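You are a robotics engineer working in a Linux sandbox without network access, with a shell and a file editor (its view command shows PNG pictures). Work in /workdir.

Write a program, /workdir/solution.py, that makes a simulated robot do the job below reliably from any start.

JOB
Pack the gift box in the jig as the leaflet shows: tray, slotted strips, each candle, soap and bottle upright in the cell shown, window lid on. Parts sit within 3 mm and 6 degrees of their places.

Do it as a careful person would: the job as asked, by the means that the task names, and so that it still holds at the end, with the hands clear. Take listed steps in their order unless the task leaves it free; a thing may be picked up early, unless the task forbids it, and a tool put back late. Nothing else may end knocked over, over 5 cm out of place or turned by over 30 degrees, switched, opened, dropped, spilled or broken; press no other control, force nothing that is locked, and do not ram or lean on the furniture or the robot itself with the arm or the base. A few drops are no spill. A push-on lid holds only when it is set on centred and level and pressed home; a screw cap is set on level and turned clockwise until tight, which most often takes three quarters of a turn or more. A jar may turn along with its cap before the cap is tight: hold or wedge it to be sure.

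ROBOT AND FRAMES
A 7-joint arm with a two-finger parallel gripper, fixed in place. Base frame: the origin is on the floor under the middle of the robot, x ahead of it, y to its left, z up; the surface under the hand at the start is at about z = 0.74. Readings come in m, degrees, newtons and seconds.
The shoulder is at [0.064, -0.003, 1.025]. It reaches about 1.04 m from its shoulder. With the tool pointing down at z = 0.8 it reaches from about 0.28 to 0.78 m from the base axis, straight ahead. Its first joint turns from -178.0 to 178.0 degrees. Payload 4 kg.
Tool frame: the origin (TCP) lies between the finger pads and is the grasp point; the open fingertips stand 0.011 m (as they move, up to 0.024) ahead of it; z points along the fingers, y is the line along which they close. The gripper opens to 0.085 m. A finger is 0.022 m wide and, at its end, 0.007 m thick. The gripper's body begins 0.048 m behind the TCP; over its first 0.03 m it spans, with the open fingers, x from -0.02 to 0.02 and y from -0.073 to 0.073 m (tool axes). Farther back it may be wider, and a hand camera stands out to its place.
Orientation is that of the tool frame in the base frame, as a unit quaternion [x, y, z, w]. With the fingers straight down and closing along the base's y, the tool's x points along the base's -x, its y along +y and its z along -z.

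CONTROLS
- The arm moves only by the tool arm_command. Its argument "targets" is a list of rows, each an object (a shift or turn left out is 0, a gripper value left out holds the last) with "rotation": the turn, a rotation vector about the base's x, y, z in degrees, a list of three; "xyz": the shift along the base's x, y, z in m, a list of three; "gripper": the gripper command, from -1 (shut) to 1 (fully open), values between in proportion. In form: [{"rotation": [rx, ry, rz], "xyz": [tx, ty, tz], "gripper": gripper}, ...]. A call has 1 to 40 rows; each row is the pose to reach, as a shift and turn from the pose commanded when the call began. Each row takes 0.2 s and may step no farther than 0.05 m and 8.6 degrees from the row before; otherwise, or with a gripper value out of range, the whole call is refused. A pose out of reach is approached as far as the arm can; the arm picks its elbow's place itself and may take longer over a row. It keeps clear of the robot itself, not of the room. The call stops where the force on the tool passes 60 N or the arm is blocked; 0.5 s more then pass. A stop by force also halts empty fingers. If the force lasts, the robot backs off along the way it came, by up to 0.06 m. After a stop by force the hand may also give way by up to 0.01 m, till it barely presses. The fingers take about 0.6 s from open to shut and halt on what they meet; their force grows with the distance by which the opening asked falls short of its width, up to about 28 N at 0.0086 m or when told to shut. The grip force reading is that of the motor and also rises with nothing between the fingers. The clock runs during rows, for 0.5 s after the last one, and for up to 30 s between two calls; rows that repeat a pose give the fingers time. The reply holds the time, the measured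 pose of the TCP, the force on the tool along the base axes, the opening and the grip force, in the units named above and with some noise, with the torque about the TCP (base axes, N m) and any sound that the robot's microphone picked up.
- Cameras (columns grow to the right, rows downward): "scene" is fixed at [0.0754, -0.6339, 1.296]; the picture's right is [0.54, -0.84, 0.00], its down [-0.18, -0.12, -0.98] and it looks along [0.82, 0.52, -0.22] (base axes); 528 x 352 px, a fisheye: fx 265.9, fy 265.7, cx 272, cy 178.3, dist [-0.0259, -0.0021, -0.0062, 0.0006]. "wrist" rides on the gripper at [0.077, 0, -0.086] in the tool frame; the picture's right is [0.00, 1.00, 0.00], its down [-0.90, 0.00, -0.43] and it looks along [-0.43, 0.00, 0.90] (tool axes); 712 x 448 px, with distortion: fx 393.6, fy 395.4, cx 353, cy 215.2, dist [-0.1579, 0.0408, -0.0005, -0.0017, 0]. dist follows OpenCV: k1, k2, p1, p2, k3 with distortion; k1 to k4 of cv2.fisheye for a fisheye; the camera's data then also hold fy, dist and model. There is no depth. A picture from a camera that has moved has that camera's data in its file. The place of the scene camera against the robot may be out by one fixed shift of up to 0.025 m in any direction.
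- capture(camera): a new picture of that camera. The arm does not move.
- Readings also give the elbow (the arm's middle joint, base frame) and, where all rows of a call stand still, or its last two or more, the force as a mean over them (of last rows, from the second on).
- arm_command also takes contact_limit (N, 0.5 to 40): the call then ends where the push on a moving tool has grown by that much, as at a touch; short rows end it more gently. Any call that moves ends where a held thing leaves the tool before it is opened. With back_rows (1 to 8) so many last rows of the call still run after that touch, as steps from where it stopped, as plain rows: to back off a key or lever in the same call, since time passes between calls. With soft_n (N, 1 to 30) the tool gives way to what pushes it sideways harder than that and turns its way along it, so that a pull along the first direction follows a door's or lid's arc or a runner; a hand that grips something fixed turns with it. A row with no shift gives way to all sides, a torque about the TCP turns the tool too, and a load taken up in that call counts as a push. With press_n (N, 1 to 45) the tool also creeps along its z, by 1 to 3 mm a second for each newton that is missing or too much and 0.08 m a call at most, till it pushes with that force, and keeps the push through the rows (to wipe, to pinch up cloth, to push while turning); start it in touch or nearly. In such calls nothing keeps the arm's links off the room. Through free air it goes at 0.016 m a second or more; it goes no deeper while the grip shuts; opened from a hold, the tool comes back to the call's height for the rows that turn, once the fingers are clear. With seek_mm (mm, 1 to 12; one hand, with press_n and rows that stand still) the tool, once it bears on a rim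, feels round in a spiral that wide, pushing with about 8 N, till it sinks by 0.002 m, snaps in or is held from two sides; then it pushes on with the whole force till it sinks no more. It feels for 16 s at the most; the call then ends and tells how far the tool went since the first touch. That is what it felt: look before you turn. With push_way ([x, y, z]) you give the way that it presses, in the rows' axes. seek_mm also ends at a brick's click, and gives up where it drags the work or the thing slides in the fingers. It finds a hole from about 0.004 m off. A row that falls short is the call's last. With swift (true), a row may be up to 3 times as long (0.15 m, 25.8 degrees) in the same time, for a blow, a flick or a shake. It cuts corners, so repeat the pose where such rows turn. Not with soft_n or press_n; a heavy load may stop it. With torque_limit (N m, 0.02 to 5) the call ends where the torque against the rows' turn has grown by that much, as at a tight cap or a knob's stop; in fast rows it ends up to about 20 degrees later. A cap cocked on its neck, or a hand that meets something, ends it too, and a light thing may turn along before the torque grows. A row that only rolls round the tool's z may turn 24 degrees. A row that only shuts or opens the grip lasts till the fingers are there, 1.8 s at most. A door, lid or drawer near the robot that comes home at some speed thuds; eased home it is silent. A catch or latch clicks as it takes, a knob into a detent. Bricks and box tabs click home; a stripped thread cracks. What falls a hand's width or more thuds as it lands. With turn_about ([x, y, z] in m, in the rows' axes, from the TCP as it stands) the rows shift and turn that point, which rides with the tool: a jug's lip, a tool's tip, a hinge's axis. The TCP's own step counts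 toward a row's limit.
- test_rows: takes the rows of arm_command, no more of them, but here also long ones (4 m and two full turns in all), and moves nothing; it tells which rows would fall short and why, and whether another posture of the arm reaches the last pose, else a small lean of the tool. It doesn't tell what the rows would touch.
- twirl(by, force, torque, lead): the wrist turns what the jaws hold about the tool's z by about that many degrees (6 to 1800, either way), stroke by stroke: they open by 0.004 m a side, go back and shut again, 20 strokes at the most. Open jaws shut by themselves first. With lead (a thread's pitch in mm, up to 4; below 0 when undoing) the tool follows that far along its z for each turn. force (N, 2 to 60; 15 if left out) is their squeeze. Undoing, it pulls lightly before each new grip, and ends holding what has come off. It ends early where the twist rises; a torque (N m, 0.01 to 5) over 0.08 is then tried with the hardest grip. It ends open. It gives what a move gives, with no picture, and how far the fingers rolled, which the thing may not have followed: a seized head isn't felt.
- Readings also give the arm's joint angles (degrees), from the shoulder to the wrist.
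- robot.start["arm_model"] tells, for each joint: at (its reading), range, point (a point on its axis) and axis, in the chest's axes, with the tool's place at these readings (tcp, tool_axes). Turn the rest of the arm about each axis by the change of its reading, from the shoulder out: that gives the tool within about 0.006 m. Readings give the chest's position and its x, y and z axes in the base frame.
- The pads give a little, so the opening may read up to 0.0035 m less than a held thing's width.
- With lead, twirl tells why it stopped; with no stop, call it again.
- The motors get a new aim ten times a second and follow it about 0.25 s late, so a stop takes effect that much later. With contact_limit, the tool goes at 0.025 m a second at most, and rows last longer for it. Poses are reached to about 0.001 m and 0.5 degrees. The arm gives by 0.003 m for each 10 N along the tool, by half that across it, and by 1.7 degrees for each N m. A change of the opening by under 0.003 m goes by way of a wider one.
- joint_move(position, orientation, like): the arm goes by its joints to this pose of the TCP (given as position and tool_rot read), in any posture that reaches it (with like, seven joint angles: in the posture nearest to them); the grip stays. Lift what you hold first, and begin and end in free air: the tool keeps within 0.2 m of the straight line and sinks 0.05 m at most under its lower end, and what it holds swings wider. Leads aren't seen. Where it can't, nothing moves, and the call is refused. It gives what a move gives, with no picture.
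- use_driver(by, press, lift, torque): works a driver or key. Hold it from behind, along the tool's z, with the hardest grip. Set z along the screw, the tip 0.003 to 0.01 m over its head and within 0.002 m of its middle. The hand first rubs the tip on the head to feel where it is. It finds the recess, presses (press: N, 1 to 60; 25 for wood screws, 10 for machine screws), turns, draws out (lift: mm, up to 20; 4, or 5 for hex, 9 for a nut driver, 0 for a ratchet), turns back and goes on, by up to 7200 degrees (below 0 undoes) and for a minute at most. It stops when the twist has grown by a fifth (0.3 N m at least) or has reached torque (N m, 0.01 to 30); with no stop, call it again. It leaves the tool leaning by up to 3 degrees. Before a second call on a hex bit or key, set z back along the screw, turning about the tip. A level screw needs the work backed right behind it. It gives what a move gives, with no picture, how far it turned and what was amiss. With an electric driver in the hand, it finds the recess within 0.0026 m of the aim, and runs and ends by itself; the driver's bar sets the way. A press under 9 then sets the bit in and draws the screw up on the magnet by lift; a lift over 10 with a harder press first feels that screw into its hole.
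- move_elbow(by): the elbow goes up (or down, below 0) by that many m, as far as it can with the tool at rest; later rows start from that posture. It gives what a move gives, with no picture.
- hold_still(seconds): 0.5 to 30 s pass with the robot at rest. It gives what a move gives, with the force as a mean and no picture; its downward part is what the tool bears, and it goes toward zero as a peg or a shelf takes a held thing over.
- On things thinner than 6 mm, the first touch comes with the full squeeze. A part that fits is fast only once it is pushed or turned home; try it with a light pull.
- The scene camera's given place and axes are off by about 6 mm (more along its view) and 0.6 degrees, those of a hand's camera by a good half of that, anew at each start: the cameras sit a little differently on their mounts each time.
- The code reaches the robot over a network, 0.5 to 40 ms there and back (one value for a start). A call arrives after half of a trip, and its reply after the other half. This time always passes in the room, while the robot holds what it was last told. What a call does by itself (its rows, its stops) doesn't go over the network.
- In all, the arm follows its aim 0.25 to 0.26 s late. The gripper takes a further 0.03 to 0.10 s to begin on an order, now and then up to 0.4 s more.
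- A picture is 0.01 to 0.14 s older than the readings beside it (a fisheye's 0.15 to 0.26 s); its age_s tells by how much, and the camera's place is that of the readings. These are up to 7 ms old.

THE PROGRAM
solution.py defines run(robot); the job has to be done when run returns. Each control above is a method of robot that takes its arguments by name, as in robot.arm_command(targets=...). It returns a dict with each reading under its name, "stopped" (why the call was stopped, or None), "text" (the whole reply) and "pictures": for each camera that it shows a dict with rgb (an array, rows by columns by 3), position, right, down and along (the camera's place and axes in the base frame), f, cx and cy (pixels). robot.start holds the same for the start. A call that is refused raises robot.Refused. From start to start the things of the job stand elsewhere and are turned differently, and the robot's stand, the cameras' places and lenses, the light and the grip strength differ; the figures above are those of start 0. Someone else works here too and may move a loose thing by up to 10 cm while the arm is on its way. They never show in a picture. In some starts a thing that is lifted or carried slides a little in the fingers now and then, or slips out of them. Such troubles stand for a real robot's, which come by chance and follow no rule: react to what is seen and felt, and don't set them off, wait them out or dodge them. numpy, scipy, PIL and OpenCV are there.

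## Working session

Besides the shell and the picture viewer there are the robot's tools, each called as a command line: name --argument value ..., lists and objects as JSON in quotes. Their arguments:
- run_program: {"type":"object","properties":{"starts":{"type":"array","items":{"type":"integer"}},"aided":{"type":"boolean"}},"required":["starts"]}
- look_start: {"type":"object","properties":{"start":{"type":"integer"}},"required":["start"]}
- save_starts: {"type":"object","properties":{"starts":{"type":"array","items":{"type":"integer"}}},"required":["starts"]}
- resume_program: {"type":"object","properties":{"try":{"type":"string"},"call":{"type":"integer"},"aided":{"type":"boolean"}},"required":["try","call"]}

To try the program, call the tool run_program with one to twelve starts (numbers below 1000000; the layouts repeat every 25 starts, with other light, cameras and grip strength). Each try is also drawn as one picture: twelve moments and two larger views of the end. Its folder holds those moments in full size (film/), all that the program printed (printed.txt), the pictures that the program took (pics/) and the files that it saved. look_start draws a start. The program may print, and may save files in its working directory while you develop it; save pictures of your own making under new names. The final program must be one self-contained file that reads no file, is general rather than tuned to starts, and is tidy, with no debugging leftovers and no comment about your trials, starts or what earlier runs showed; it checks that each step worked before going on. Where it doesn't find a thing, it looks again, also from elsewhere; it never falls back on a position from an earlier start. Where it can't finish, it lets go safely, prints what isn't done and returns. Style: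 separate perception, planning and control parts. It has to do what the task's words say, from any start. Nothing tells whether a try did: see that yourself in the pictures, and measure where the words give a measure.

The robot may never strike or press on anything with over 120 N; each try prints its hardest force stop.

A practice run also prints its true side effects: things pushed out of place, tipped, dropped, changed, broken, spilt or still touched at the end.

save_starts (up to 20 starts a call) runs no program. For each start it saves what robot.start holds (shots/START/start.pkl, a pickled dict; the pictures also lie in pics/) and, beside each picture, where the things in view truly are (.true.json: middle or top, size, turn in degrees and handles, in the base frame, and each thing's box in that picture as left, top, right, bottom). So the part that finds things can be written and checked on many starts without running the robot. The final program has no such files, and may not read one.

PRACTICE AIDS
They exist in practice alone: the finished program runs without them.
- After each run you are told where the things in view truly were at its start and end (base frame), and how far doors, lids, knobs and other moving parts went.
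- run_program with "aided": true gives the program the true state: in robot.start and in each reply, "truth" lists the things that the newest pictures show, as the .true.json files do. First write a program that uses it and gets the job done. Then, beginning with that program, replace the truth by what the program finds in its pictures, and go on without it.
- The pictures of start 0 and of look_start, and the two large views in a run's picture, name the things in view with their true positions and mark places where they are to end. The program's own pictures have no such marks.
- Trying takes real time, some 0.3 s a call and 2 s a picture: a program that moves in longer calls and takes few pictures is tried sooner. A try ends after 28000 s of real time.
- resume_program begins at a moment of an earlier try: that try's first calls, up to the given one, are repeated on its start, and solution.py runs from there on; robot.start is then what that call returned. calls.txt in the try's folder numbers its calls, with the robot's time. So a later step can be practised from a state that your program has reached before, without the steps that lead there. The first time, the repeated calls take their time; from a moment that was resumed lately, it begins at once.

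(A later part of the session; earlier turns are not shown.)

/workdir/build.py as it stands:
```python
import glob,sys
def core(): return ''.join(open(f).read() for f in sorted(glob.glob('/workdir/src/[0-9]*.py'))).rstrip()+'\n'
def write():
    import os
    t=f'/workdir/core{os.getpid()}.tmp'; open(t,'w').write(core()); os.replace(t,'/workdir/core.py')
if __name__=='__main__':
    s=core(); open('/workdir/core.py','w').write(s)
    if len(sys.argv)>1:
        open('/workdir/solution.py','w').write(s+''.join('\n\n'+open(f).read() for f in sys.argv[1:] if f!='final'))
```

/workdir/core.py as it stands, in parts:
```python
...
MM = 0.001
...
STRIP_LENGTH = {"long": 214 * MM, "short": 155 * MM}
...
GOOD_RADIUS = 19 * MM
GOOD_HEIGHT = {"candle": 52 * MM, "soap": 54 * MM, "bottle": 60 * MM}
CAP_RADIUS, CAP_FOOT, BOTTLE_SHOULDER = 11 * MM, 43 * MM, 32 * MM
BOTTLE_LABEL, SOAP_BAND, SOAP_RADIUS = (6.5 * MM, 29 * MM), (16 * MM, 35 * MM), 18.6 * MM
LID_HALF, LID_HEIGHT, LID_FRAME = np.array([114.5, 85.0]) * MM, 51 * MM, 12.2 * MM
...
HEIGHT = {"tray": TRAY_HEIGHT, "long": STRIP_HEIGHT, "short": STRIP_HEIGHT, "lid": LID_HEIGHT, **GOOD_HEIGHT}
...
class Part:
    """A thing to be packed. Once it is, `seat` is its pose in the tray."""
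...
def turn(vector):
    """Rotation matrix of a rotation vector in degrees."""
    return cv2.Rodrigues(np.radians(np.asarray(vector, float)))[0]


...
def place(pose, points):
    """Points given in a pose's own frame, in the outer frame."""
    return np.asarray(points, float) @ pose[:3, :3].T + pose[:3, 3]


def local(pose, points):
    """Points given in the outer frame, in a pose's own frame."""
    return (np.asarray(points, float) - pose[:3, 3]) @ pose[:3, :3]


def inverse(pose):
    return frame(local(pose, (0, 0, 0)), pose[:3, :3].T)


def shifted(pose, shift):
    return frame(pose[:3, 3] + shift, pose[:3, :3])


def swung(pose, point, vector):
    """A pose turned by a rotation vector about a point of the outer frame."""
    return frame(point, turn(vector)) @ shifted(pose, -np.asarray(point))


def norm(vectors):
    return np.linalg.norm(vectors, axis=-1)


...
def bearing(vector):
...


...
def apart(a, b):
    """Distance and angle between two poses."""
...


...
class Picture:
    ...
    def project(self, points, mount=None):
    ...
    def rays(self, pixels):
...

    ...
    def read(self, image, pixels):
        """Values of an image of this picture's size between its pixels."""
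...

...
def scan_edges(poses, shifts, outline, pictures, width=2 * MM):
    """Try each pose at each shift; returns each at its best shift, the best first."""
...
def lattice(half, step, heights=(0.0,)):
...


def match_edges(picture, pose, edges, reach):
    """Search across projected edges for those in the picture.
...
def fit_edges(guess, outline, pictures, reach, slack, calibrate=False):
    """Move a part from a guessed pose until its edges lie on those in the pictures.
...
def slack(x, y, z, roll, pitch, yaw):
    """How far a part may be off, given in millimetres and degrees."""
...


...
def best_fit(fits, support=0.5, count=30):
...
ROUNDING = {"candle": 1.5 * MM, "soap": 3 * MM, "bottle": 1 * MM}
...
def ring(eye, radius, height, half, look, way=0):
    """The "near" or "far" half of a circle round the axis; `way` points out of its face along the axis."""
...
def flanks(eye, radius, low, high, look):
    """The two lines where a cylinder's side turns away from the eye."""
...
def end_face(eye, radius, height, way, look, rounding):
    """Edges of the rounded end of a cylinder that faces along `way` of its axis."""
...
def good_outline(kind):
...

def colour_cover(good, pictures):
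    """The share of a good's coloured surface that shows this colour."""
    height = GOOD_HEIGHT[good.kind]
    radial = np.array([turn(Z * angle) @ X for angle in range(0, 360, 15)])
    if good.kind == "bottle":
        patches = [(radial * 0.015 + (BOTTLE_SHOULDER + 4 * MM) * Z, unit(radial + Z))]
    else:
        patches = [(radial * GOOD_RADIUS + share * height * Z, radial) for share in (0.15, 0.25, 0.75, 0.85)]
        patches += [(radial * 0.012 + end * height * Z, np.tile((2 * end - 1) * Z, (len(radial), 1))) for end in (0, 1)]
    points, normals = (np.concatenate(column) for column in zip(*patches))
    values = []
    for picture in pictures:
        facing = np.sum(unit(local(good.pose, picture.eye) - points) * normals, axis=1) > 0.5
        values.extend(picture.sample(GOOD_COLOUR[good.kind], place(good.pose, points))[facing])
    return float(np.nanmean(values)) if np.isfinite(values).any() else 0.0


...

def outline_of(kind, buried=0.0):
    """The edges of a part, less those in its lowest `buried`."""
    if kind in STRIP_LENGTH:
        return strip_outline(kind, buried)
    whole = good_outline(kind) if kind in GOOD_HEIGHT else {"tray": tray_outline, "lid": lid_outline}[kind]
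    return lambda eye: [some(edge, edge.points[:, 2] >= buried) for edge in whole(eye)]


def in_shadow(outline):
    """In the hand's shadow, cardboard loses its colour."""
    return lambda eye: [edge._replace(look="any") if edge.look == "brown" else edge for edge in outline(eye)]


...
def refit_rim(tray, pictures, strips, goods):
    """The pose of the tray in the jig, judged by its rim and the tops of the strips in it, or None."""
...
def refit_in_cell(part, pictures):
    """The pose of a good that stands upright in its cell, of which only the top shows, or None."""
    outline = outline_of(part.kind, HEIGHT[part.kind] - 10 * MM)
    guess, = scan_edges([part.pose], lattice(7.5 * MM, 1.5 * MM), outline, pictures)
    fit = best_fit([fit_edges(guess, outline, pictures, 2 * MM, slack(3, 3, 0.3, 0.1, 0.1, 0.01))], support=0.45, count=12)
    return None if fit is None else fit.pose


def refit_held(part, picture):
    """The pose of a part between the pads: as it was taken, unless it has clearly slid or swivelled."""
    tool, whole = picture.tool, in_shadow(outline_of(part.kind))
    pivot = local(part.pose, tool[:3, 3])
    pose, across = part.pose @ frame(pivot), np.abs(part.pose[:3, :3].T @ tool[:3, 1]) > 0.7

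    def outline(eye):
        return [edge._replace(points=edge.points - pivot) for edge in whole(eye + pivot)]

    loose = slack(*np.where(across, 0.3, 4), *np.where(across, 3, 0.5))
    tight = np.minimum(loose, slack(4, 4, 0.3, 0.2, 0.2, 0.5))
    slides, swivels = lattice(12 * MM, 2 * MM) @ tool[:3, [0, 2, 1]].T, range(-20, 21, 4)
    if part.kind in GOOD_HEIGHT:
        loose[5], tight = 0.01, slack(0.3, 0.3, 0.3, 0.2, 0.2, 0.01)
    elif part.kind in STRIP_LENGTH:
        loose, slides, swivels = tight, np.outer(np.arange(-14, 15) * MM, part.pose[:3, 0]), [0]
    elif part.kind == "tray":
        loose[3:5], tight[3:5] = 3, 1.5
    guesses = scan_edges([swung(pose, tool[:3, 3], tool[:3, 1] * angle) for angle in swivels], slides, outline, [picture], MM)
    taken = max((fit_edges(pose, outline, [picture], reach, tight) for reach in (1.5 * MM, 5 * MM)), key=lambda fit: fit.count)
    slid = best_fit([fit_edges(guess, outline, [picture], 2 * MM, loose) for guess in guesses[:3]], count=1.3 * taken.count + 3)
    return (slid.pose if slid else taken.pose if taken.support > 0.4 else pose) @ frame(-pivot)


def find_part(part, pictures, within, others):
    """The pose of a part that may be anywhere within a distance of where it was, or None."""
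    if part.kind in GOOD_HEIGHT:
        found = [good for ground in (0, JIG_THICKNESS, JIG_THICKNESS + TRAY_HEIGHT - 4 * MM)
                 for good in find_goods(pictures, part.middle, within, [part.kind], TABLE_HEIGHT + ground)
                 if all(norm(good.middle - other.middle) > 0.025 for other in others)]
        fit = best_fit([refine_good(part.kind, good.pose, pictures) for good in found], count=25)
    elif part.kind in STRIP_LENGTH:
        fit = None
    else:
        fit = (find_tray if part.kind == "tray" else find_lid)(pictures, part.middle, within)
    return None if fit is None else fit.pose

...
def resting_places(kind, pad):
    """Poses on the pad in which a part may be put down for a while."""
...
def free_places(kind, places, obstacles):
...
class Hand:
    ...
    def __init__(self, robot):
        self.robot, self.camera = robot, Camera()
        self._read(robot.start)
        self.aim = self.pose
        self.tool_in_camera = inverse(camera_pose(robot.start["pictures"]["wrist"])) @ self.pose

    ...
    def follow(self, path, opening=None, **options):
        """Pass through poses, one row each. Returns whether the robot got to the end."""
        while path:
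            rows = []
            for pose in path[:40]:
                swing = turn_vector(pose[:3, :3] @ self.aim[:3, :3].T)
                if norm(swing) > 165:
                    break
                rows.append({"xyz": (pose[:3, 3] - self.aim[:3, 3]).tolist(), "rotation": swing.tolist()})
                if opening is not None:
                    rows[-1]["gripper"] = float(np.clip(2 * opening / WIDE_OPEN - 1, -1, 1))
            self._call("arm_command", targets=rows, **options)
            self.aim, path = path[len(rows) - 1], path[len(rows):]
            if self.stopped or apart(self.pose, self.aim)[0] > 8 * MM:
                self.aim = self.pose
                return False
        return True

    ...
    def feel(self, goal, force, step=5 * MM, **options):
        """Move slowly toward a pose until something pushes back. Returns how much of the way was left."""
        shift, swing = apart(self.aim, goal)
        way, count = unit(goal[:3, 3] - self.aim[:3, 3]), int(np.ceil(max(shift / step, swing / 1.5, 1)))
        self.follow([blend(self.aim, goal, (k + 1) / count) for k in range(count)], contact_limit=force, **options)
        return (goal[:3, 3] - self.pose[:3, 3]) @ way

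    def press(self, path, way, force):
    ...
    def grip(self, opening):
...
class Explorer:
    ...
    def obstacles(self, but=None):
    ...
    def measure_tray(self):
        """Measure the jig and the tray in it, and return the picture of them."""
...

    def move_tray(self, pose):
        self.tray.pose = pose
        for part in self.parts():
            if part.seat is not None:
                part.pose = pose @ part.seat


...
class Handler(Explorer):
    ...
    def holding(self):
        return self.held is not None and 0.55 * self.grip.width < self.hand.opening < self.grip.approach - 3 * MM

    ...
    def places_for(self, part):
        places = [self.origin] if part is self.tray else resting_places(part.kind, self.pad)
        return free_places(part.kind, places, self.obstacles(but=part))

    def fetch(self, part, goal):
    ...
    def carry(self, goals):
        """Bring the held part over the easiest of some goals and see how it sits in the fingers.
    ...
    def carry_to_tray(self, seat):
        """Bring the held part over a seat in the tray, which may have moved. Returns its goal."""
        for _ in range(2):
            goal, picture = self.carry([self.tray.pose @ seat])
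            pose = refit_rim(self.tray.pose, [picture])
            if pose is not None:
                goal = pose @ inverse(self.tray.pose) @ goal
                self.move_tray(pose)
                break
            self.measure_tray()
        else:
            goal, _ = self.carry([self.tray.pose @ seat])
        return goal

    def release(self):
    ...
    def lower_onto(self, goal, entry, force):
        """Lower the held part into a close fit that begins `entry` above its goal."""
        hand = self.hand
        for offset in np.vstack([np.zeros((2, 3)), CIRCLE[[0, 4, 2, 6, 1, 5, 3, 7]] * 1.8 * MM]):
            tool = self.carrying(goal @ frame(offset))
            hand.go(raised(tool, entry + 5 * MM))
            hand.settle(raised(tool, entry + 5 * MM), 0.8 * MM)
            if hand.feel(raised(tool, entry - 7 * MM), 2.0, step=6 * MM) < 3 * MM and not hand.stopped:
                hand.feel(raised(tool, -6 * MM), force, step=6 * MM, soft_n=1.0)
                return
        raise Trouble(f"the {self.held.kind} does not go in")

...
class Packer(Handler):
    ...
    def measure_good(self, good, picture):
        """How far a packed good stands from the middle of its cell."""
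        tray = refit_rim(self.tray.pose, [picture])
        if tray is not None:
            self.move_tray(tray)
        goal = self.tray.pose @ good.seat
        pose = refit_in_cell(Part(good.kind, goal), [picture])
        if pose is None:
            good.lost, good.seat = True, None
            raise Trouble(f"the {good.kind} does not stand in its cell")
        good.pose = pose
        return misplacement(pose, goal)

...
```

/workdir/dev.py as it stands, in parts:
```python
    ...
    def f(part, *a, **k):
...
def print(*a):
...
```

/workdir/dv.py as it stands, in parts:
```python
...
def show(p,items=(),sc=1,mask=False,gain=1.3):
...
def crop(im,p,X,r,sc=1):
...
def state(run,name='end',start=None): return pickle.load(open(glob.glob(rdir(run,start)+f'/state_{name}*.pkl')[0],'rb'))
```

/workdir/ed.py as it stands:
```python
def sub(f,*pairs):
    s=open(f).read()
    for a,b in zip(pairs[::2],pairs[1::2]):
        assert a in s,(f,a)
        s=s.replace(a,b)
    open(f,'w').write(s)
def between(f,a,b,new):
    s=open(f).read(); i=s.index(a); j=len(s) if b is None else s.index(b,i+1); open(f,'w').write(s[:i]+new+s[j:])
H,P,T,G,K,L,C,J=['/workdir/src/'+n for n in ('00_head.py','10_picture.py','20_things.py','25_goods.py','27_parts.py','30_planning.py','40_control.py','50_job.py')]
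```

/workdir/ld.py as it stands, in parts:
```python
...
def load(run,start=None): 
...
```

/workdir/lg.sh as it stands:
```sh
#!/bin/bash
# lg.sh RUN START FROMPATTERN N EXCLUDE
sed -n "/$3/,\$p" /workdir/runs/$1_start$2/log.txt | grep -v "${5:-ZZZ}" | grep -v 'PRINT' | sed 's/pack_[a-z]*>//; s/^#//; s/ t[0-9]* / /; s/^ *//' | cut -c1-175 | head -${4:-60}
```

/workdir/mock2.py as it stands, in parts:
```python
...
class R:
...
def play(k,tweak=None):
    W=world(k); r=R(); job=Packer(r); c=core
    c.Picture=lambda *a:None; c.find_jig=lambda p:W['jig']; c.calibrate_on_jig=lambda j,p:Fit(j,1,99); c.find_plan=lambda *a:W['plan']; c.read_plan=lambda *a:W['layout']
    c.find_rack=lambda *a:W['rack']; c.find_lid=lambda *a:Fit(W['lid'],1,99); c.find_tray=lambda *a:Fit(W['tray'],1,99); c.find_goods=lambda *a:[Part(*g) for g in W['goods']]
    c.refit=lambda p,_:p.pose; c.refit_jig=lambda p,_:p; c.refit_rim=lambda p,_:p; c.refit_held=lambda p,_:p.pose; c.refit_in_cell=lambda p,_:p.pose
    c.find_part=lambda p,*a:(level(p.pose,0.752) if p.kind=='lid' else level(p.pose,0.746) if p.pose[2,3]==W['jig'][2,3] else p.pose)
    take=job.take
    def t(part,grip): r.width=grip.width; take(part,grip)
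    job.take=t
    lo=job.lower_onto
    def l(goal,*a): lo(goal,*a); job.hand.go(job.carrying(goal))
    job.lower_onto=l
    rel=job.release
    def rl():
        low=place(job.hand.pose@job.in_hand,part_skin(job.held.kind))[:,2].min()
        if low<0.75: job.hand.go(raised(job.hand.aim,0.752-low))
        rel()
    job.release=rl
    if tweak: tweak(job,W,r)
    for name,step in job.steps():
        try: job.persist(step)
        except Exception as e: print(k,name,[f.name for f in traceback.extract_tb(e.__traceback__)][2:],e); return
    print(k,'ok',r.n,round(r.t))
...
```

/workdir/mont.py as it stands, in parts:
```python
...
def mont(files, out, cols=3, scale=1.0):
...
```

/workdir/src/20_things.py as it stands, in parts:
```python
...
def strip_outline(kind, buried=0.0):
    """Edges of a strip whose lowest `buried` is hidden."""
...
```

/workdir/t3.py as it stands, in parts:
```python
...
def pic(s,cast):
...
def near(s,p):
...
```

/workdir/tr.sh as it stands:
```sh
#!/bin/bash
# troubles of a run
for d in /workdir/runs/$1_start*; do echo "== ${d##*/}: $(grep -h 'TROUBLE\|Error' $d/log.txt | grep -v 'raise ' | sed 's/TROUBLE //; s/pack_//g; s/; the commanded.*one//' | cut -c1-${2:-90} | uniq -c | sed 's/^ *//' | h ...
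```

```bash
cd /workdir && python3 - <<'E'
from ed import *
between(K,'def refit_held(','def find_part(','''def refit_held(part, picture):
    """The pose of a part between the pads: as it was taken, unless it has clearly slid or swivelled."""
    outline, tool = in_shadow(outline_of(part.kind)), picture.tool
    across = np.abs(part.pose[:3, :3].T @ tool[:3, 1]) > 0.7
    loose = slack(*np.where(across, 0.3, 4), *np.where(across, 3, 0.5))
    tight = np.minimum(loose, slack(4, 4, 0.3, 0.2, 0.2, 0.5))
    slides, swivels = lattice(12 * MM, 2 * MM) @ tool[:3, [0, 2, 1]].T, range(-20, 21, 4)
    if part.kind in GOOD_HEIGHT:
        loose[5], tight = 0.01, slack(0.3, 0.3, 0.3, 0.2, 0.2, 0.01)
    elif part.kind in STRIP_LENGTH:
        loose, slides, swivels = tight, np.outer(np.arange(-14, 15) * MM, part.pose[:3, 0]), [0]
    guesses = scan_edges([swung(part.pose, tool[:3, 3], tool[:3, 1] * angle) for angle in swivels], slides, outline, [picture], MM)
    taken = max((fit_edges(part.pose, outline, [picture], reach, tight) for reach in (1.5 * MM, 5 * MM)), key=lambda fit: fit.count)
    slid = best_fit([fit_edges(guess, outline, [picture], 2 * MM, loose) for guess in guesses[:3]], count=1.3 * taken.count + 3)
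    return slid.pose if slid else taken.pose if taken.support > 0.4 else part.pose


''')
sub(C,'''            self.aim, path = path[len(rows) - 1], path[len(rows):]
            if self.stopped or apart(self.pose, self.aim)[0] > 8 * MM:
                self.aim = self.pose
                return False
''','''            self.aim, path = self.pose if self.stopped else path[len(rows) - 1], path[len(rows):]
            if self.stopped or apart(self.pose, self.aim)[0] > 8 * MM:
                return False
''','''        return (goal[:3, 3] - self.pose[:3, 3]) @ way
''','''        left = (goal[:3, 3] - self.pose[:3, 3]) @ way
        if not self.stopped and left > 3 * MM:
            self.follow([shifted(self.aim, -way * left)])
        return left
''','''        self.aim = self.pose
        self.tool_in_camera''','''        self.aim, self.squeezing = self.pose, False
        self.tool_in_camera''','''        while path:
            rows = []
''','''        self.squeezing = self.squeezing if opening is None else opening == 0
        while path:
            rows = []
''')
sub(J,'''        return self.held is not None and 0.55 * self.grip.width < self.hand.opening < self.grip.approach - 3 * MM''',
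'''        return self.hand.squeezing and 0.55 * self.grip.width < self.hand.opening < self.grip.approach - 3 * MM''',
'''        places = [self.origin] if part is self.tray else resting_places(part.kind, self.pad)
        return free_places(part.kind, places, self.obstacles(but=part))
''','''        if part is self.tray:
            return [self.origin]
        return free_places(part.kind, resting_places(part.kind, self.pad), self.obstacles(but=part))
''','''step=6 * MM) < 3 * MM and not hand.stopped:''','''step=6 * MM) < 4 * MM:''',
'''            pose = refit_rim(self.tray.pose, [picture])
            if pose is not None:
                goal = pose @ inverse(self.tray.pose) @ goal
                self.move_tray(pose)
                break
            self.measure_tray()
        else:
            goal, _ = self.carry([self.tray.pose @ seat])
        return goal
''','''            place_in_tray = inverse(self.tray.pose) @ goal
            if self.track_tray(picture):
                return self.tray.pose @ place_in_tray
            self.measure_tray()
        return self.carry([self.tray.pose @ seat])[0]
''','''    def move_tray(self, pose):''','''    def track_tray(self, picture):
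        """Correct the tray's pose from a picture taken close above it. Returns whether it was seen."""
        covers = [good for good in self.goods if good.seat is not None and good is not self.held]
        if self.held in self.goods:
            covers.append(Part(self.held.kind, picture.tool @ self.in_hand))
        pose = refit_rim(self.tray.pose, [picture], [strip for strip in self.strips if strip.seat is not None], covers)
        if pose is not None:
            self.move_tray(pose)
        return pose is not None

    def move_tray(self, pose):''','''        tray = refit_rim(self.tray.pose, [picture])
        if tray is not None:
            self.move_tray(tray)
        goal =''','''        self.track_tray(picture)
        goal =''')
sub('mock2.py','c.refit_rim=lambda p,_:p','c.refit_rim=lambda p,*_:p')
E
cat > t4.py <<'E'
"replay rim + in-cell on run 22/26"
from t3 import *
import core
r,st=22,26; Z_=state(r,'end',st); strips=[Part(*p) for p in Z_['strips']]; S=load(r,st)
f0=core.fit_edges; F=[]
def fe(*a,**k): f=f0(*a,**k); F.append(f); return f
core.fit_edges=fe
tray=state(r,'s11',st)['tray'][1]; out=[]; packed=[]
for i,s in enumerate(S):
    fs={f[3]:f for f in s.get('fits',[])}
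    if i<25 or 'refit_rim' not in fs: continue
    p=pic(s,Z_['cast']); cov=[Part(f[0],f[1]) for n,f in fs.items() if n!='refit_rim']
    F.clear(); T=refit_rim(tray,[p],strips,packed+cov); sup=max(f.support for f in F)
    e=local(tray,T[:3,3])[:2]*1000 if T is not None else None; line_=f'{i} {e.round(1)} {sup:.2f}'
    out.append([*e,*(local(tray,fs['refit_rim'][2][:3,3])[:2]*1000)])
    if 'refit_in_cell' in fs:
        k,g,res,_=fs['refit_in_cell']; F.clear(); R=refit_in_cell(Part(k,g),[p])
        print(line_,k,f'{F[0].support:.2f}/{F[0].count}','' if R is None or res is None else (local(res,R[:3,3])[:2]*1000).round(1),end=' | ')
        if all(norm(q.pose[:3,3]-g[:3,3])>.02 for q in packed): packed.append(Part(k,g))
out=np.array(out); print('\n',out.mean(0).round(2),out.std(0).round(2),np.abs(out).max(0).round(1))
E
python3 t4.py
```

```text
27 [0.6 1.2] 0.93 soap 0.68/27 [-0. -0.] | 28 [0.2 1.4] 0.96 soap 0.75/30 [-0.  0.] | 31 [0.3 1.2] 0.96 candle 0.52/22 [-2.   1.8] | 32 [-0.   1.3] 0.96 candle 0.64/27 [-0.3  0.5] | 35 [0.2 1.1] 0.91 bottle 0.74/31 [-0.4 -1.1] | 36 [0.  1.2] 0.90 bottle 0.71/30 [-0.4 -1.1] | 39 [0.5 1. ] 0.96 soap 0.65/26 [-0.2  0.3] | 40 [0.3 1. ] 0.95 soap 0.78/31 [-0. -0.] | 43 [-0.3  1. ] 0.89 bottle 0.79/33 [0.  0.1] | 44 [-0.3  0.8] 0.88 bottle 0.50/21 [1.4 0.4] | 47 [0.1 1.1] 0.92 soap 0.75/30 [-0.  -0.1] | 48 [0.1 1.2] 0.95 soap 0.70/28 [-0.  -0.1] | 51 [-0.2  0.7] 0.84 candle 0.67/28 [-0.2 -0. ] | 54 [0.1 0.9] 0.93 bottle 0.88/37  | 59 [0.1 0.7] 0.90 bottle 0.71/30 [-0.3 -1. ] | 60 [0.2 0.8] 0.89 bottle 0.79/33 [-0. -0.] | 63 [-0.4  1. ] 0.79 candle 0.67/28 [-0.1  0. ] | 66 [0.2 0.8] 0.89 bottle 0.81/34 [-0.1  0. ] | 67 [0.1 0.8] 0.88 bottle 0.74/31  | 72 [0.1 1.2] 0.84 bottle 0.74/31 [-0.1 -0. ] | 73 [0.2 0.7] 0.86 bottle 0.74/31  |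 78 [-0.   0.7] 0.88 bottle 0.79/33 [-0.7 -0.9] | 79 [0.2 0.9] 0.88 bottle 0.33/14  | 84 [-0.1  0.5] 0.89 bottle 0.86/36  | 89 [-0.1  0.6] 0.88 bottle 0.74/31  | 94 [-0.   0.8] 0.85 bottle 0.74/31  | 99 [0.  0.5] 0.90 bottle 0.79/33  | 104 [0.1 0.8] 0.83 bottle 0.76/32  | 
 [ 0.1   0.93 -0.    0.9 ] [0.21 0.23 0.93 0.22] [0.6 1.4 4.8 1.4]
```

```bash
cd /workdir && cat > t5.py <<'E'
from t3 import *
r,st=int(sys.argv[1]),int(sys.argv[2]); Z_=state(r,'end',st); S=load(r,st); ims=[]
for i in map(int,sys.argv[3:]):
    s=S[i]; p=pic(s,Z_['cast']); k,g,res,_=[f for f in s['fits'] if f[3]=='refit_in_cell'][0]
    R=refit_in_cell(Part(k,g),[p]); o=outline_of(k,HEIGHT[k]-.01)
    ims.append(lab(crop(show(p,[(g if R is None else R,o)],sc=3,gain=2.2),p,Part(k,g).top,55,3),str(i)))
mont(ims,'v/a.png',4,1.0)
E
python3 t5.py 22 26 31 32 35 44 79 59 27 63
```

```text
(no output)
```

View /workdir/v/a.png

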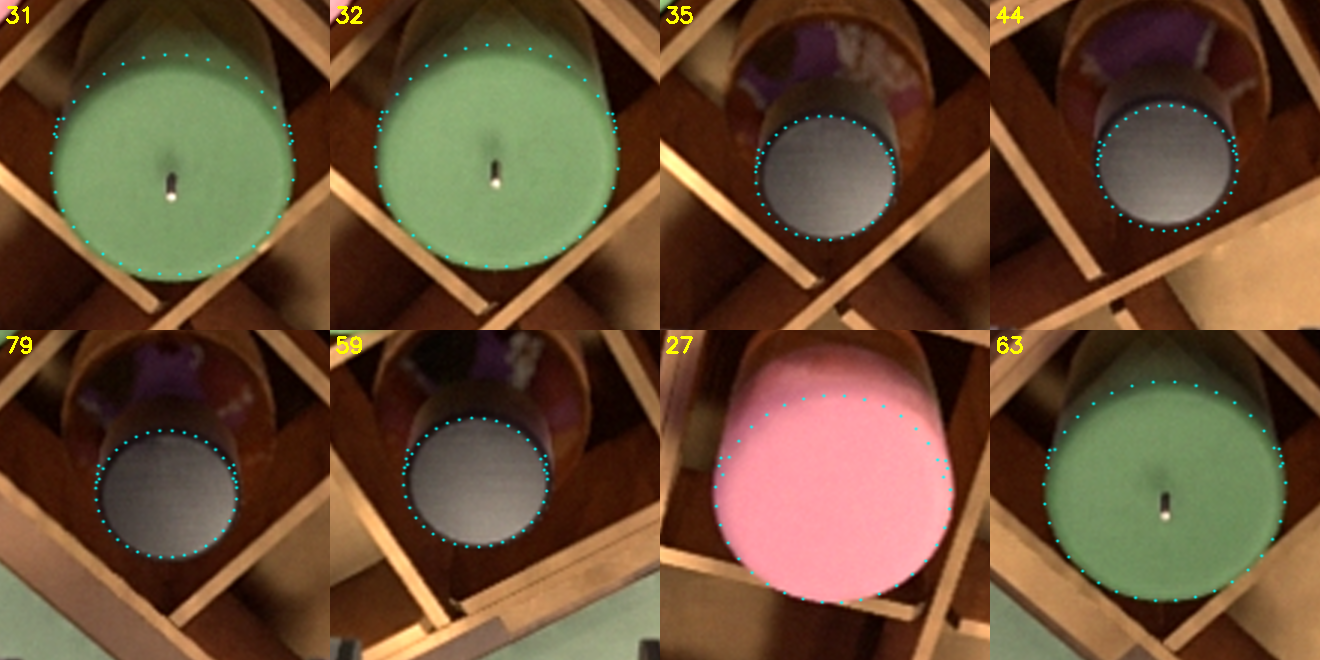

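```bash
cd /workdir && cat > t6.py <<'E'
from t3 import *
from scipy.optimize import least_squares
r,st=22,26; Z_=state(r,'end',st); S=load(r,st); E={}
import matplotlib; matplotlib.use('Agg'); import matplotlib.pyplot as plt
fig,ax=plt.subplots(3,3,figsize=(13,9))
for i,s in enumerate(S[:68]):
  for k,g,res,n in s.get('fits',[]):
    if n!='refit_in_cell': continue
    p=pic(s,Z_['cast']); R=refit_in_cell(Part(k,g),[p])
    if R is None: continue
    eye=local(R,p.eye); R0=11 if k=='bottle' else 19; rr=np.arange(R0-4,R0+4,.1)
    for j,a in enumerate((0,90,180)):
        prof=0
        for sg in(-1,1):
          for da in(-10,0,10):
            d=turn(Z*(bearing(eye)+sg*a+da))@X; prof=prof+p.read(p.rgb,p.project(place(R,rr[:,None]*MM*d+Z*HEIGHT[k]))).mean(-1)/6
        ax[list(GOOD_HEIGHT).index(k),j].plot(rr,prof); ax[list(GOOD_HEIGHT).index(k),j].set_title(f'{k} {["near","side","far"][j]}'); ax[list(GOOD_HEIGHT).index(k),j].grid(True)
plt.tight_layout(); plt.savefig('v/a.png',dpi=80)
E
python3 t6.py
```

```text
Traceback (most recent call last):
  File "/workdir/t6.py", line 4, in <module>
    import matplotlib; matplotlib.use('Agg'); import matplotlib.pyplot as plt
    ^^^^^^^^^^^^^^^^^
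ModuleNotFoundError: No module named 'matplotlib'
```

View /workdir/v/a.png

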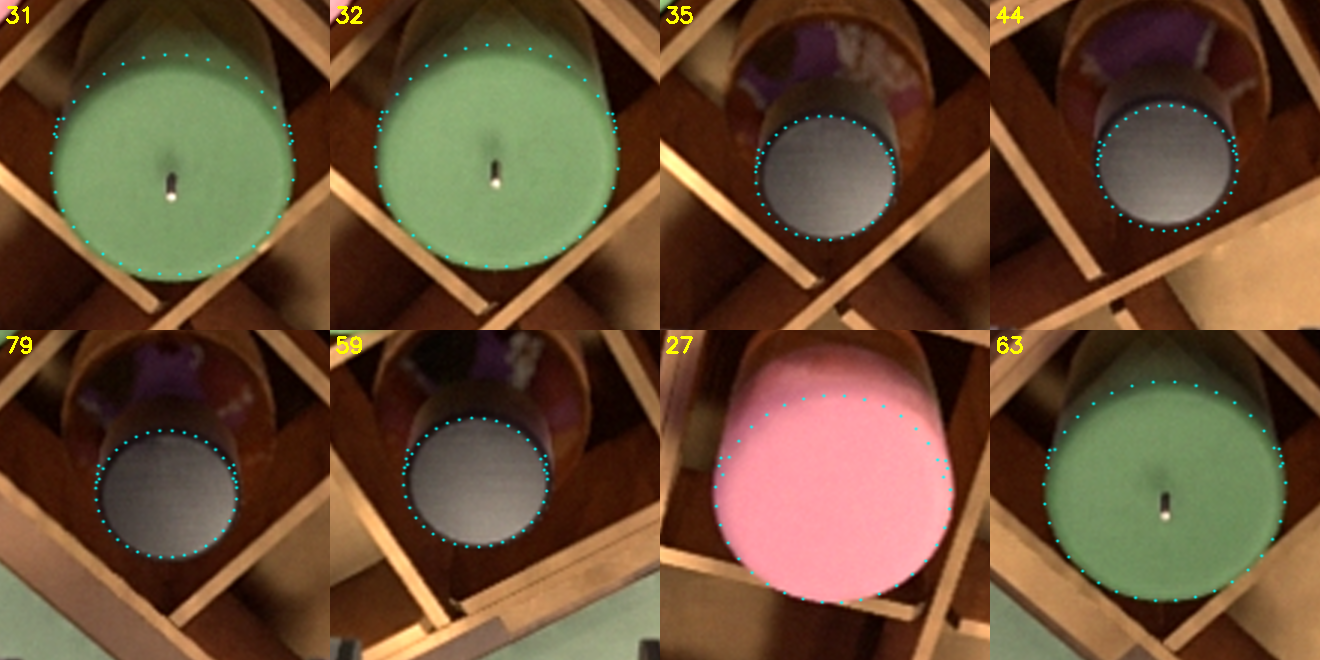

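```bash
cd /workdir && cat > t6.py <<'E'
from t3 import *
r,st=22,26; Z_=state(r,'end',st); S=load(r,st); E={}
for i,s in enumerate(S[:85]):
  for k,g,res,n in s.get('fits',[]):
    if n!='refit_in_cell': continue
    p=pic(s,Z_['cast']); R0=11 if k=='bottle' else 19; row=[]
    for dr in np.arange(-2,.3,.25):
        o=lambda eye:[ring(eye,(R0+dr)*MM,HEIGHT[k],h,'bright') for h in('near','far')]
        G,=scan_edges([g],lattice(7.5*MM,1.5*MM),o,[p],MM); f=fit_edges(G,o,[p],2*MM,slack(3,3,.3,.1,.1,.01)); row.append(f.support)
    E.setdefault(k,[]).append(row)
print(np.arange(-2,.3,.25))
for k,v in E.items(): print(k,np.mean(v,0).round(2),'\n   min',np.min(v,0).round(2))
E
python3 t6.py
```

```text
[-2.   -1.75 -1.5  -1.25 -1.   -0.75 -0.5  -0.25  0.    0.25]
soap [0.43 0.56 0.63 0.6  0.63 0.75 0.81 0.72 0.65 0.61] 
   min [0.36 0.47 0.5  0.42 0.58 0.64 0.67 0.58 0.5  0.53]
candle [0.46 0.51 0.63 0.71 0.74 0.57 0.62 0.59 0.57 0.59] 
   min [0.42 0.39 0.53 0.64 0.61 0.44 0.58 0.58 0.47 0.5 ]
bottle [0.54 0.53 0.53 0.53 0.78 1.   0.98 0.57 0.51 0.42] 
   min [0.47 0.36 0.42 0.5  0.69 1.   0.83 0.47 0.39 0.33]
```

```bash
cd /workdir && cat > t6.py <<'E'
from t3 import *
r,st=22,26; Z_=state(r,'end',st); S=load(r,st); E={}
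for i,s in enumerate(S[:85]):
  for k,g,res,n in s.get('fits',[]):
    if n!='refit_in_cell' or k=='bottle': continue
    p=pic(s,Z_['cast']); row=[]; R=GOOD_RADIUS if k=='candle' else SOAP_RADIUS
    sil=lambda eye,R=R: end_face(eye,R,HEIGHT[k],1,k,ROUNDING[k])[:1]+flanks(eye,R,HEIGHT[k]-.012,HEIGHT[k]-ROUNDING[k],k)
    G,=scan_edges([g],lattice(7.5*MM,1.5*MM),sil,[p]); f=fit_edges(G,sil,[p],2*MM,slack(3,3,.3,.1,.1,.01))
    sup=[fit_edges(f.pose,lambda e:sil(e,R+d*MM),[p],2*MM,slack(3,3,.01,.1,.1,.01)).support for d in(-.8,-.4,0,.4)]
    own,px,nn,ok=match_edges(p,f.pose,[ring(local(f.pose,p.eye),18*MM,HEIGHT[k],'near','bright')],2.5*MM)
    ray=p.rays(px[ok]); pts=local(f.pose,p.eye+ray*((f.pose[2,3]+HEIGHT[k]-p.eye[2])/ray[:,2])[:,None])
    t=near(s,Part(k,f.pose))
    print(i,k,np.round(sup,2),f.count,np.percentile(norm(pts[:,:2])*1000,(25,50,75)).round(1),None if t is None else ((f.pose[:3,3]-t['centre'])@s['jig'][:3,:2]*1000).round(1))
E
python3 t6.py
```

```text
27 soap [0.46 0.58 0.92 0.96] 24 [18.1 18.9 19.5] [ 1.1 -0.1]
28 soap [0.5  0.77 0.85 1.  ] 22 [17.9 18.6 19.4] [ 1.5 -0. ]
31 candle [0.88 0.77 0.88 0.69] 23 [17.3 17.4 17.5] [0.7 0.4]
32 candle [0.85 0.96 0.92 0.65] 24 [17.3 17.4 18.7] [0.1 0.6]
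39 soap [0.58 0.62 0.92 1.  ] 24 [17.5 18.2 19.1] [ 0.6 -0. ]
40 soap [0.5  0.58 0.96 0.96] 25 [17.6 17.8 18.9] [1.1 0.5]
47 soap [0.46 0.62 0.92 0.88] 24 [17.5 17.9 19. ] None
48 soap [0.5  0.62 1.   1.  ] 26 [17.3 17.6 19.2] None
51 candle [0.69 1.   0.92 0.54] 24 [17.4 17.6 18.3] [-0.2  0.4]
63 candle [0.77 1.   0.88 0.69] 23 [17.2 17.5 18.5] [0.4 0.8]
```

```bash
cd /workdir && python3 - <<'E'
from ed import *
sub(H,'CAP_RADIUS, CAP_FOOT, BOTTLE_SHOULDER = 11 * MM, 43 * MM, 32 * MM','CAP_RADIUS, CAP_FACE_RADIUS, CAP_FOOT, BOTTLE_SHOULDER = 11 * MM, 10.35 * MM, 43 * MM, 32 * MM','18.6 * MM','18.75 * MM')
sub(G,'''def colour_cover(''','''def top_outline(kind):
    """The edges of a good that show clearly while it stands in a cell."""
    height, rounding = GOOD_HEIGHT[kind], ROUNDING[kind]
    if kind == "bottle":
        return lambda eye: [ring(eye, CAP_FACE_RADIUS, height, half, "bright") for half in ("near", "far")]
    return lambda eye: end_face(eye, SOAP_RADIUS, height, 1, kind, rounding)[:1] + flanks(eye, SOAP_RADIUS, height - 0.012, height - rounding, kind)


def colour_cover(''')
sub(K,'outline = outline_of(part.kind, HEIGHT[part.kind] - 10 * MM)','outline = top_outline(part.kind)','support=0.45, count=12','support=0.55, count=12')
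between(K,'def outline_of(','def in_shadow','''def outline_of(kind):
    if kind in STRIP_LENGTH:
        return strip_outline(kind)
    return good_outline(kind) if kind in GOOD_HEIGHT else {"tray": tray_outline, "lid": lid_outline}[kind]


''')
sub('t5.py','outline_of(k,HEIGHT[k]-.01)','top_outline(k)')
E
python3 t4.py | tr '|' '\n' | awk '{print $1,$(NF-3),$(NF-2),$(NF-1),$NF}' | tr '\n' '|'; python3 build.py dev.py
```

```text
27 soap 0.96/25 [0. 0.2]|28 soap 1.00/26 [-0.1 0.2]|31 candle 0.85/22 [-1. 0.8]|32 [ 0.2 -0. ]|35 bottle 1.00/36 [-0.2 -0.5]|36 bottle 1.00/36 [-0.2 -0.6]|39 soap 1.00/26 [-0.3 0.1]|40 soap 1.00/26 [-0.3 0.1]|43 bottle 1.00/36 [-0.5 -0.6]|44 bottle 1.00/36 [0.3 0.5]|47 soap 0.88/23 [-0.3 0.1]|48 soap 1.00/26 [-0.3 0.1]|51 candle 1.00/26 [-0. -0.1]|54 0.9] 0.93 bottle 1.00/36|59 bottle 1.00/36 [-0.3 -0.5]|60 bottle 1.00/36 [0.1 0.5]|63 [ 0.1 -0. ]|66 bottle 1.00/36 [0.3 0.5]|67 0.8] 0.88 bottle 1.00/36|72 bottle 1.00/36 [0.1 0.5]|73 0.7] 0.86 bottle 1.00/36|78 bottle 1.00/36 [-0.4 -0.4]|79 0.9] 0.88 bottle 1.00/36|84 0.5] 0.89 bottle 1.00/36|89 0.6] 0.88 bottle 1.00/36|94 0.8] 0.85 bottle 1.00/36|99 0.5] 0.90 bottle 1.00/36|104 0.8] 0.83 bottle 1.00/36|awk: cmd. line:1: (FILENAME=- FNR=29) fatal: attempt to access field -3
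```

run_program --starts '[26,29,37]' --aided true

```text
start 26: the program ran to its end; ended at 115 s after 72 calls; force stops 0; side effects: none; picture: runs/023_start26/film.png
truly, at the start (base frame, m): kraft tray middle [0.678, -0.136, 0.766], turned -90.0 degrees; long strip middle [0.5, 0.484, 0.762], turned -88.0 degrees; long strip middle [0.533, 0.485, 0.762], turned -88.0 degrees; short strip middle [0.401, 0.481, 0.762], turned -88.0 degrees; short strip middle [0.434, 0.482, 0.762], turned -88.0 degrees; short strip middle [0.467, 0.483, 0.762], turned -88.0 degrees; green candle middle [0.429, 0.179, 0.766], turned 19.0 degrees; oil bottle middle [0.555, -0.155, 0.776], turned 165.0 degrees; pink soap middle [0.545, -0.224, 0.773], turned -89.0 degrees; green candle middle [0.484, -0.162, 0.772], turned 107.0 degrees; oil bottle middle [0.421, -0.319, 0.77], turned -131.0 degrees; pink soap middle [0.425, 0.098, 0.767], turned 98.0 degrees; green candle middle [0.373, -0.169, 0.769], turned -96.0 degrees; oil bottle middle [0.615, -0.293, 0.773], turned -20.0 degrees; pink soap middle [0.347, 0.138, 0.767], turned -63.0 degrees; green candle middle [0.494, -0.33, 0.766], turned 88.0 degrees
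truly, at the end (base frame, m): kraft tray middle [0.614, 0.131, 0.786], turned -90.0 degrees; long strip middle [0.5, 0.484, 0.762], turned -88.0 degrees; long strip middle [0.533, 0.485, 0.762], turned -88.0 degrees; short strip middle [0.401, 0.481, 0.762], turned -88.0 degrees; short strip middle [0.434, 0.482, 0.762], turned -88.0 degrees; short strip middle [0.467, 0.483, 0.762], turned -88.0 degrees; green candle middle [0.429, 0.179, 0.766], turned 19.0 degrees; oil bottle middle [0.555, -0.155, 0.776], turned 165.0 degrees; pink soap middle [0.545, -0.224, 0.773], turned -89.0 degrees; green candle middle [0.484, -0.162, 0.772], turned 107.0 degrees; oil bottle middle [0.421, -0.319, 0.77], turned -131.0 degrees; pink soap middle [0.425, 0.098, 0.767], turned 98.0 degrees; green candle middle [0.373, -0.169, 0.769], turned -96.0 degrees; oil bottle middle [0.615, -0.293, 0.773], turned -20.0 degrees; pink soap middle [0.347, 0.138, 0.767], turned -63.0 degrees; green candle middle [0.494, -0.33, 0.766], turned 88.0 degrees
Stopped: the jig was not seen. Not done: putting the tray into the jig; setting in a long

start 29: the program ran to its end; ended at 329 s after 241 calls; force stops 0; side effects: none; picture: runs/023_start29/film.png
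truly, at the start (base frame, m): kraft tray middle [0.708, 0.371, 0.766], turned -132.0 degrees; long strip middle [0.078, 0.639, 0.762], turned -41.0 degrees; long strip middle [0.1, 0.664, 0.762], turned -41.0 degrees; short strip middle [0.013, 0.565, 0.762], turned -41.0 degrees; short strip middle [0.035, 0.59, 0.762], turned -41.0 degrees; short strip middle [0.056, 0.615, 0.762], turned -41.0 degrees; green candle middle [0.349, 0.233, 0.769], turned 177.0 degrees; oil bottle middle [0.299, 0.288, 0.77], turned -165.0 degrees; pink soap middle [0.646, 0.016, 0.767], turned -123.0 degrees; green candle middle [0.395, 0.163, 0.772], turned -20.0 degrees; oil bottle middle [0.2, 0.289, 0.77], turned 113.0 degrees; pink soap middle [0.572, 0.492, 0.767], turned -159.0 degrees; green candle middle [0.431, 0.091, 0.77], turned -132.0 degrees; oil bottle middle [0.703, 0.148, 0.773], turned -149.0 degrees; pink soap middle [0.21, 0.392, 0.767], turned 179.0 degrees; green candle middle [0.603, -0.028, 0.766], turned -126.0 degrees
truly, at the end (base frame, m): kraft tray middle [0.346, 0.472, 0.774], turned -45.0 degrees; long strip middle [0.327, 0.454, 0.776], turned -45.0 degrees; long strip middle [0.365, 0.492, 0.776], turned -45.0 degrees; short strip middle [0.014, 0.567, 0.762], turned -41.0 degrees; short strip middle [0.037, 0.593, 0.762], turned -41.0 degrees; short strip middle [0.059, 0.617, 0.762], turned -41.0 degrees; green candle middle [0.349, 0.233, 0.769], turned 177.0 degrees; oil bottle middle [0.299, 0.288, 0.77], turned -165.0 degrees; pink soap middle [0.646, 0.016, 0.767], turned -123.0 degrees; green candle middle [0.395, 0.163, 0.772], turned -20.0 degrees; oil bottle middle [0.2, 0.289, 0.77], turned 113.0 degrees; pink soap middle [0.572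, 0.492, 0.767], turned -159.0 degrees; green candle middle [0.431, 0.091, 0.77], turned -132.0 degrees; oil bottle middle [0.704, 0.148, 0.773], turned -149.0 degrees; pink soap middle [0.21, 0.392, 0.767], turned 179.0 degrees; green candle middle [0.603, -0.028, 0.766], turned -126.0 degrees
Stopped: the short was not found. Not done: setting in a short strip; setting in a short s

start 37: the program ran to its end; ended at 236 s after 173 calls; force stops 0; side effects: none; picture: runs/023_start37/film.png
truly, at the start (base frame, m): kraft tray middle [0.666, 0.422, 0.766], turned -43.0 degrees; long strip middle [0.1, 0.744, 0.762], turned -47.0 degrees; long strip middle [0.124, 0.766, 0.762], turned -47.0 degrees; short strip middle [0.028, 0.677, 0.762], turned -47.0 degrees; short strip middle [0.052, 0.699, 0.762], turned -47.0 degrees; short strip middle [0.076, 0.722, 0.762], turned -47.0 degrees; green candle middle [0.388, 0.321, 0.772], turned 130.0 degrees; oil bottle middle [0.655, 0.14, 0.77], turned 99.0 degrees; pink soap middle [0.584, 0.312, 0.773], turned 146.0 degrees; green candle middle [0.617, 0.088, 0.766], turned 43.0 degrees; oil bottle middle [0.233, 0.459, 0.77], turned 167.0 degrees; pink soap middle [0.705, 0.194, 0.767], turned 175.0 degrees; green candle middle [0.512, 0.209, 0.772], turned -43.0 degrees; oil bottle middle [0.303, 0.405, 0.77], turned 73.0 degrees; pink soap middle [0.462, 0.377, 0.773], turned 116.0 degrees; green candle middle [0.54, 0.273, 0.772], turned 25.0 degrees
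truly, at the end (base frame, m): kraft tray middle [0.383, 0.577, 0.774], turned -45.0 degrees; long strip middle [0.1, 0.744, 0.762], turned -47.0 degrees; long strip middle [0.402, 0.595, 0.776], turned -45.0 degrees; short strip middle [0.028, 0.677, 0.762], turned -47.0 degrees; short strip middle [0.052, 0.699, 0.762], turned -47.0 degrees; short strip middle [0.076, 0.722, 0.762], turned -47.0 degrees; green candle middle [0.388, 0.321, 0.772], turned 130.0 degrees; oil bottle middle [0.655, 0.14, 0.77], turned 99.0 degrees; pink soap middle [0.584, 0.312, 0.773], turned 146.0 degrees; green candle middle [0.617, 0.088, 0.766], turned 43.0 degrees; oil bottle middle [0.233, 0.459, 0.77], turned 167.0 degrees; green candle middle [0.512, 0.209, 0.772], turned -43.0 degrees; oil bottle middle [0.303, 0.405, 0.77], turned 73.0 degrees; pink soap middle [0.462, 0.377, 0.773], turned 116.0 degrees; green candle middle [0.54, 0.273, 0.772], turned 25.0 degrees; oil bottle middle [0.556, 0.174, 0.776], turned -113.0 degrees
Stopped: the long was not found. Not done: setting in a long strip; setting in a short str
```

```bash
cd /workdir; ./tr.sh 023 100 12; ./lg.sh 023 26 'CHECKPOINT s04' 50 'settle\|travel'
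```

```text
== 023_start26: 1 a move ended early (stopped in row 1: the held thing left the tool) | tray>lower_onto|7 the jig was not seen | tray>measure_jig|
== 023_start29: 1 the strip did not go down | strip>slot_in>push_home|8 the short was not found | strip>fetch>seek|
== 023_start37: 1 a move ended early (stopped in row 8: the held thing left the tool) | strip>carry>travel|7 the long was not found | strip>fetch>seek|
CHECKPOINT s04 22 real 54
24 PIC 11 fetch>spot
refit tray [322.9 100. -7.8] yaw 179.82 lean [0.32 -0.39] moved [0.2 0.3 0.1] [0.1 0.1 -0.1] 0.94/103 0.88/107 0.90/208 0.90/208
25 fetch>take n3 e[0.3 0.2 0.1] 0.4 p[280. 20.8 65.6] F[0.2 1.1 0.6] M[-0.02 0.01 0.04] w21.9 
26 fetch>take>feel n6 e[-0.3 -0.2 -0.3] 0.4 p[280.6 20.4 38.1] F[0. 0.3 -0.9] M[0. 0.03 0.02] w21.9 
27 fetch>take>grip n1 e[0.1 -0.1 0.1] 0.0 p[280.5 20.3 38. ] F[0.1 0.1 -0.3] M[0.04 0.03 -0.01] w2.7 
29 PIC 12 carry
refit_held tray [1. 0.4 77.2] yaw 179.88 lean [0.31 -0.15] moved [0. 0. 0.] [0. 0. 0.] 0.16/9 0.25/14 0.20/12 0.30/16 0.22/15
30 lower_onto n3 e[0.4 -0.5 -58.7] 0.2 p[-42.1 -79.8 122.2] F[-0.4 -0.3 1.1] M[-0.03 -0.02 -0.01] w0.1 STOP row 1: the held thing left the tool; the commanded pose is now the 
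TROUBLE a move ended early (stopped in row 1: the held thing left the tool; the commanded pose is now the measured one) | lower_onto
32 PIC 13 measure_jig
refit_jig jig None 0.43/40
34 PIC 14 measure_jig
36 PIC 15 measure_jig
TROUBLE the jig was not seen | measure_jig
38 PIC 16 measure_jig
refit_jig jig None 0.51/53
40 PIC 17 measure_jig
42 PIC 18 measure_jig
TROUBLE the jig was not seen | measure_jig
44 PIC 19 measure_jig
refit_jig jig None 0.50/52
46 PIC 20 measure_jig
48 PIC 21 measure_jig
TROUBLE the jig was not seen | measure_jig
50 PIC 22 measure_jig
refit_jig jig None 0.51/53
52 PIC 23 measure_jig
54 PIC 24 measure_jig
TROUBLE the jig was not seen | measure_jig
56 PIC 25 measure_jig
refit_jig jig None 0.51/53
58 PIC 26 measure_jig
60 PIC 27 measure_jig
TROUBLE the jig was not seen | measure_jig
62 PIC 28 measure_jig
refit_jig jig None 0.51/53
64 PIC 29 measure_jig
66 PIC 30 measure_jig
TROUBLE the jig was not seen | measure_jig
68 PIC 31 measure_jig
refit_jig jig None 0.50/52
70 PIC 32 measure_jig
72 PIC 33 measure_jig
TROUBLE the jig was not seen | measure_jig
CHECKPOINT end 72 real 142
```

```bash
cd /workdir && ./lg.sh 023 29 'CHECKPOINT s07' 8; ./lg.sh 023 37 'CHECKPOINT s06' 8; python3 tt.py 23 29 | head -14
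```

```text
CHECKPOINT s07 111 real 226
112 fetch>travel n9 e[1.6 0.5 -0.5] 0.6 p[-318. -103.3 105. ] F[0.7 0.8 -0.8] M[-0. -0. 0.03] w17.7 
113 PIC 20 fetch>spot
refit short None 0.31/29 0.42/34
114 fetch>seek>travel n14 e[0.2 -1.2 -0.8] 0.9 p[-307.8 -182.5 251.8] F[-1. -0.1 1.1] M[0. -0.02 0.01] w85.1 
115 PIC 21 fetch>seek
116 fetch>seek>travel n14 e[0.9 -1.1 -0.5] 0.6 p[-228. -103.7 251.7] F[0.2 -0.6 0.2] M[-0.01 -0. 0.03] w85.1 
117 PIC 22 fetch>seek
CHECKPOINT s06 55 real 112
56 fetch>travel n10 e[0.1 0.6 0.1] 0.2 p[-276.8 -83.6 105.7] F[-0.6 -0.1 -0.7] M[-0.02 -0.03 -0.01] w17.8 
57 PIC 16 fetch>spot
refit long [-314.9 -81.1 -9.4] yaw -2.10 lean [0.83 -0.12] moved [1.2 0.1 0.1] [0.3 0.1 0. ] 0.70/87
58 fetch>take n3 e[1.8 -0.7 -1.9] 0.2 p[-273.6 -82.5 60.7] F[-0.6 -0.1 -0.1] M[-0.01 0.01 0. ] w17.8 
59 fetch>take>feel n6 e[0.1 0.7 1. ] 0.1 p[-275.6 -83.8 29.9] F[-0.4 0.1 -0.6] M[0.01 -0.02 -0.03] w17.8 
60 fetch>take>grip n1 e[-0.1 -0.1 -0.4] 0.2 p[-275.7 -83.7 30.3] F[0.4 -0.1 0.1] M[0.02 0.04 0.03] w3.0 
61 carry>travel n14 e[-266.9 35.4 27.2] 3.0 p[-227. -63.3 114.4] F[2. -3. 0.2] M[-0.27 -0.24 0.01] w0.0 STOP row 8: the held thing left the tool; the commanded pose is now the
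11 spot refit tray  [ 1.  -0.1 -1.3] true [325.7 184.3  12. ] tilt 3 3.0
12 carry refit_held tray  [-0.2  0.9 -0.4] true [-0.3 -0.3 98. ] tilt 0 0.6
13 measure_jig refit tray  [ 0.1  0.3 -0.1] true [ 0.4 -1.  20. ] tilt 0 0.1
14 spot refit long  [-1.3  0.5 -0. ] true [-311.   -38.6    8. ] tilt 0 0.9
15 carry refit_held long  [-3.1  1.  -0.3] true [ 1.5 25.1 97. ] tilt 0 0.3
15 carry refit_rim tray  [-0.4  1.  -0.2] true [ 0.8 -1.  20. ] tilt 0 0.1
16 spot refit long  [-1.   1.1  0. ] true [-308.8  -70.4    8. ] tilt 0 2.0
17 carry refit_held long  [0.9 1.  1.9] true [  1.6 -27.2  95. ] tilt 3 0.2
17 carry refit_rim tray  [-0.9  1.3 -0.2] true [-1.3 -0.3 20. ] tilt 0 0.1
18 carry refit_held long  [3.3 0.9 5.1] true [-313.8  -48.5   86. ] tilt 10 0.2
19 carry refit_held long  [ 0.4  1.1 -0.4] true [ -4.8 -25.1  99. ] tilt 0 0.2
19 carry refit_rim tray  [-1.2  1.3 -0.2] true [ 0.1 -0.3 20. ] tilt 0 0.1
20 spot refit short NONE [-0.2 -2.1  0.2] true [-306.7 -100.8    8. ] tilt 6 0.4
22 seek find_part short NONE [-0.2 -2.1  0.2] true [-306.7 -100.8    8. ] tilt 6 0.4
```

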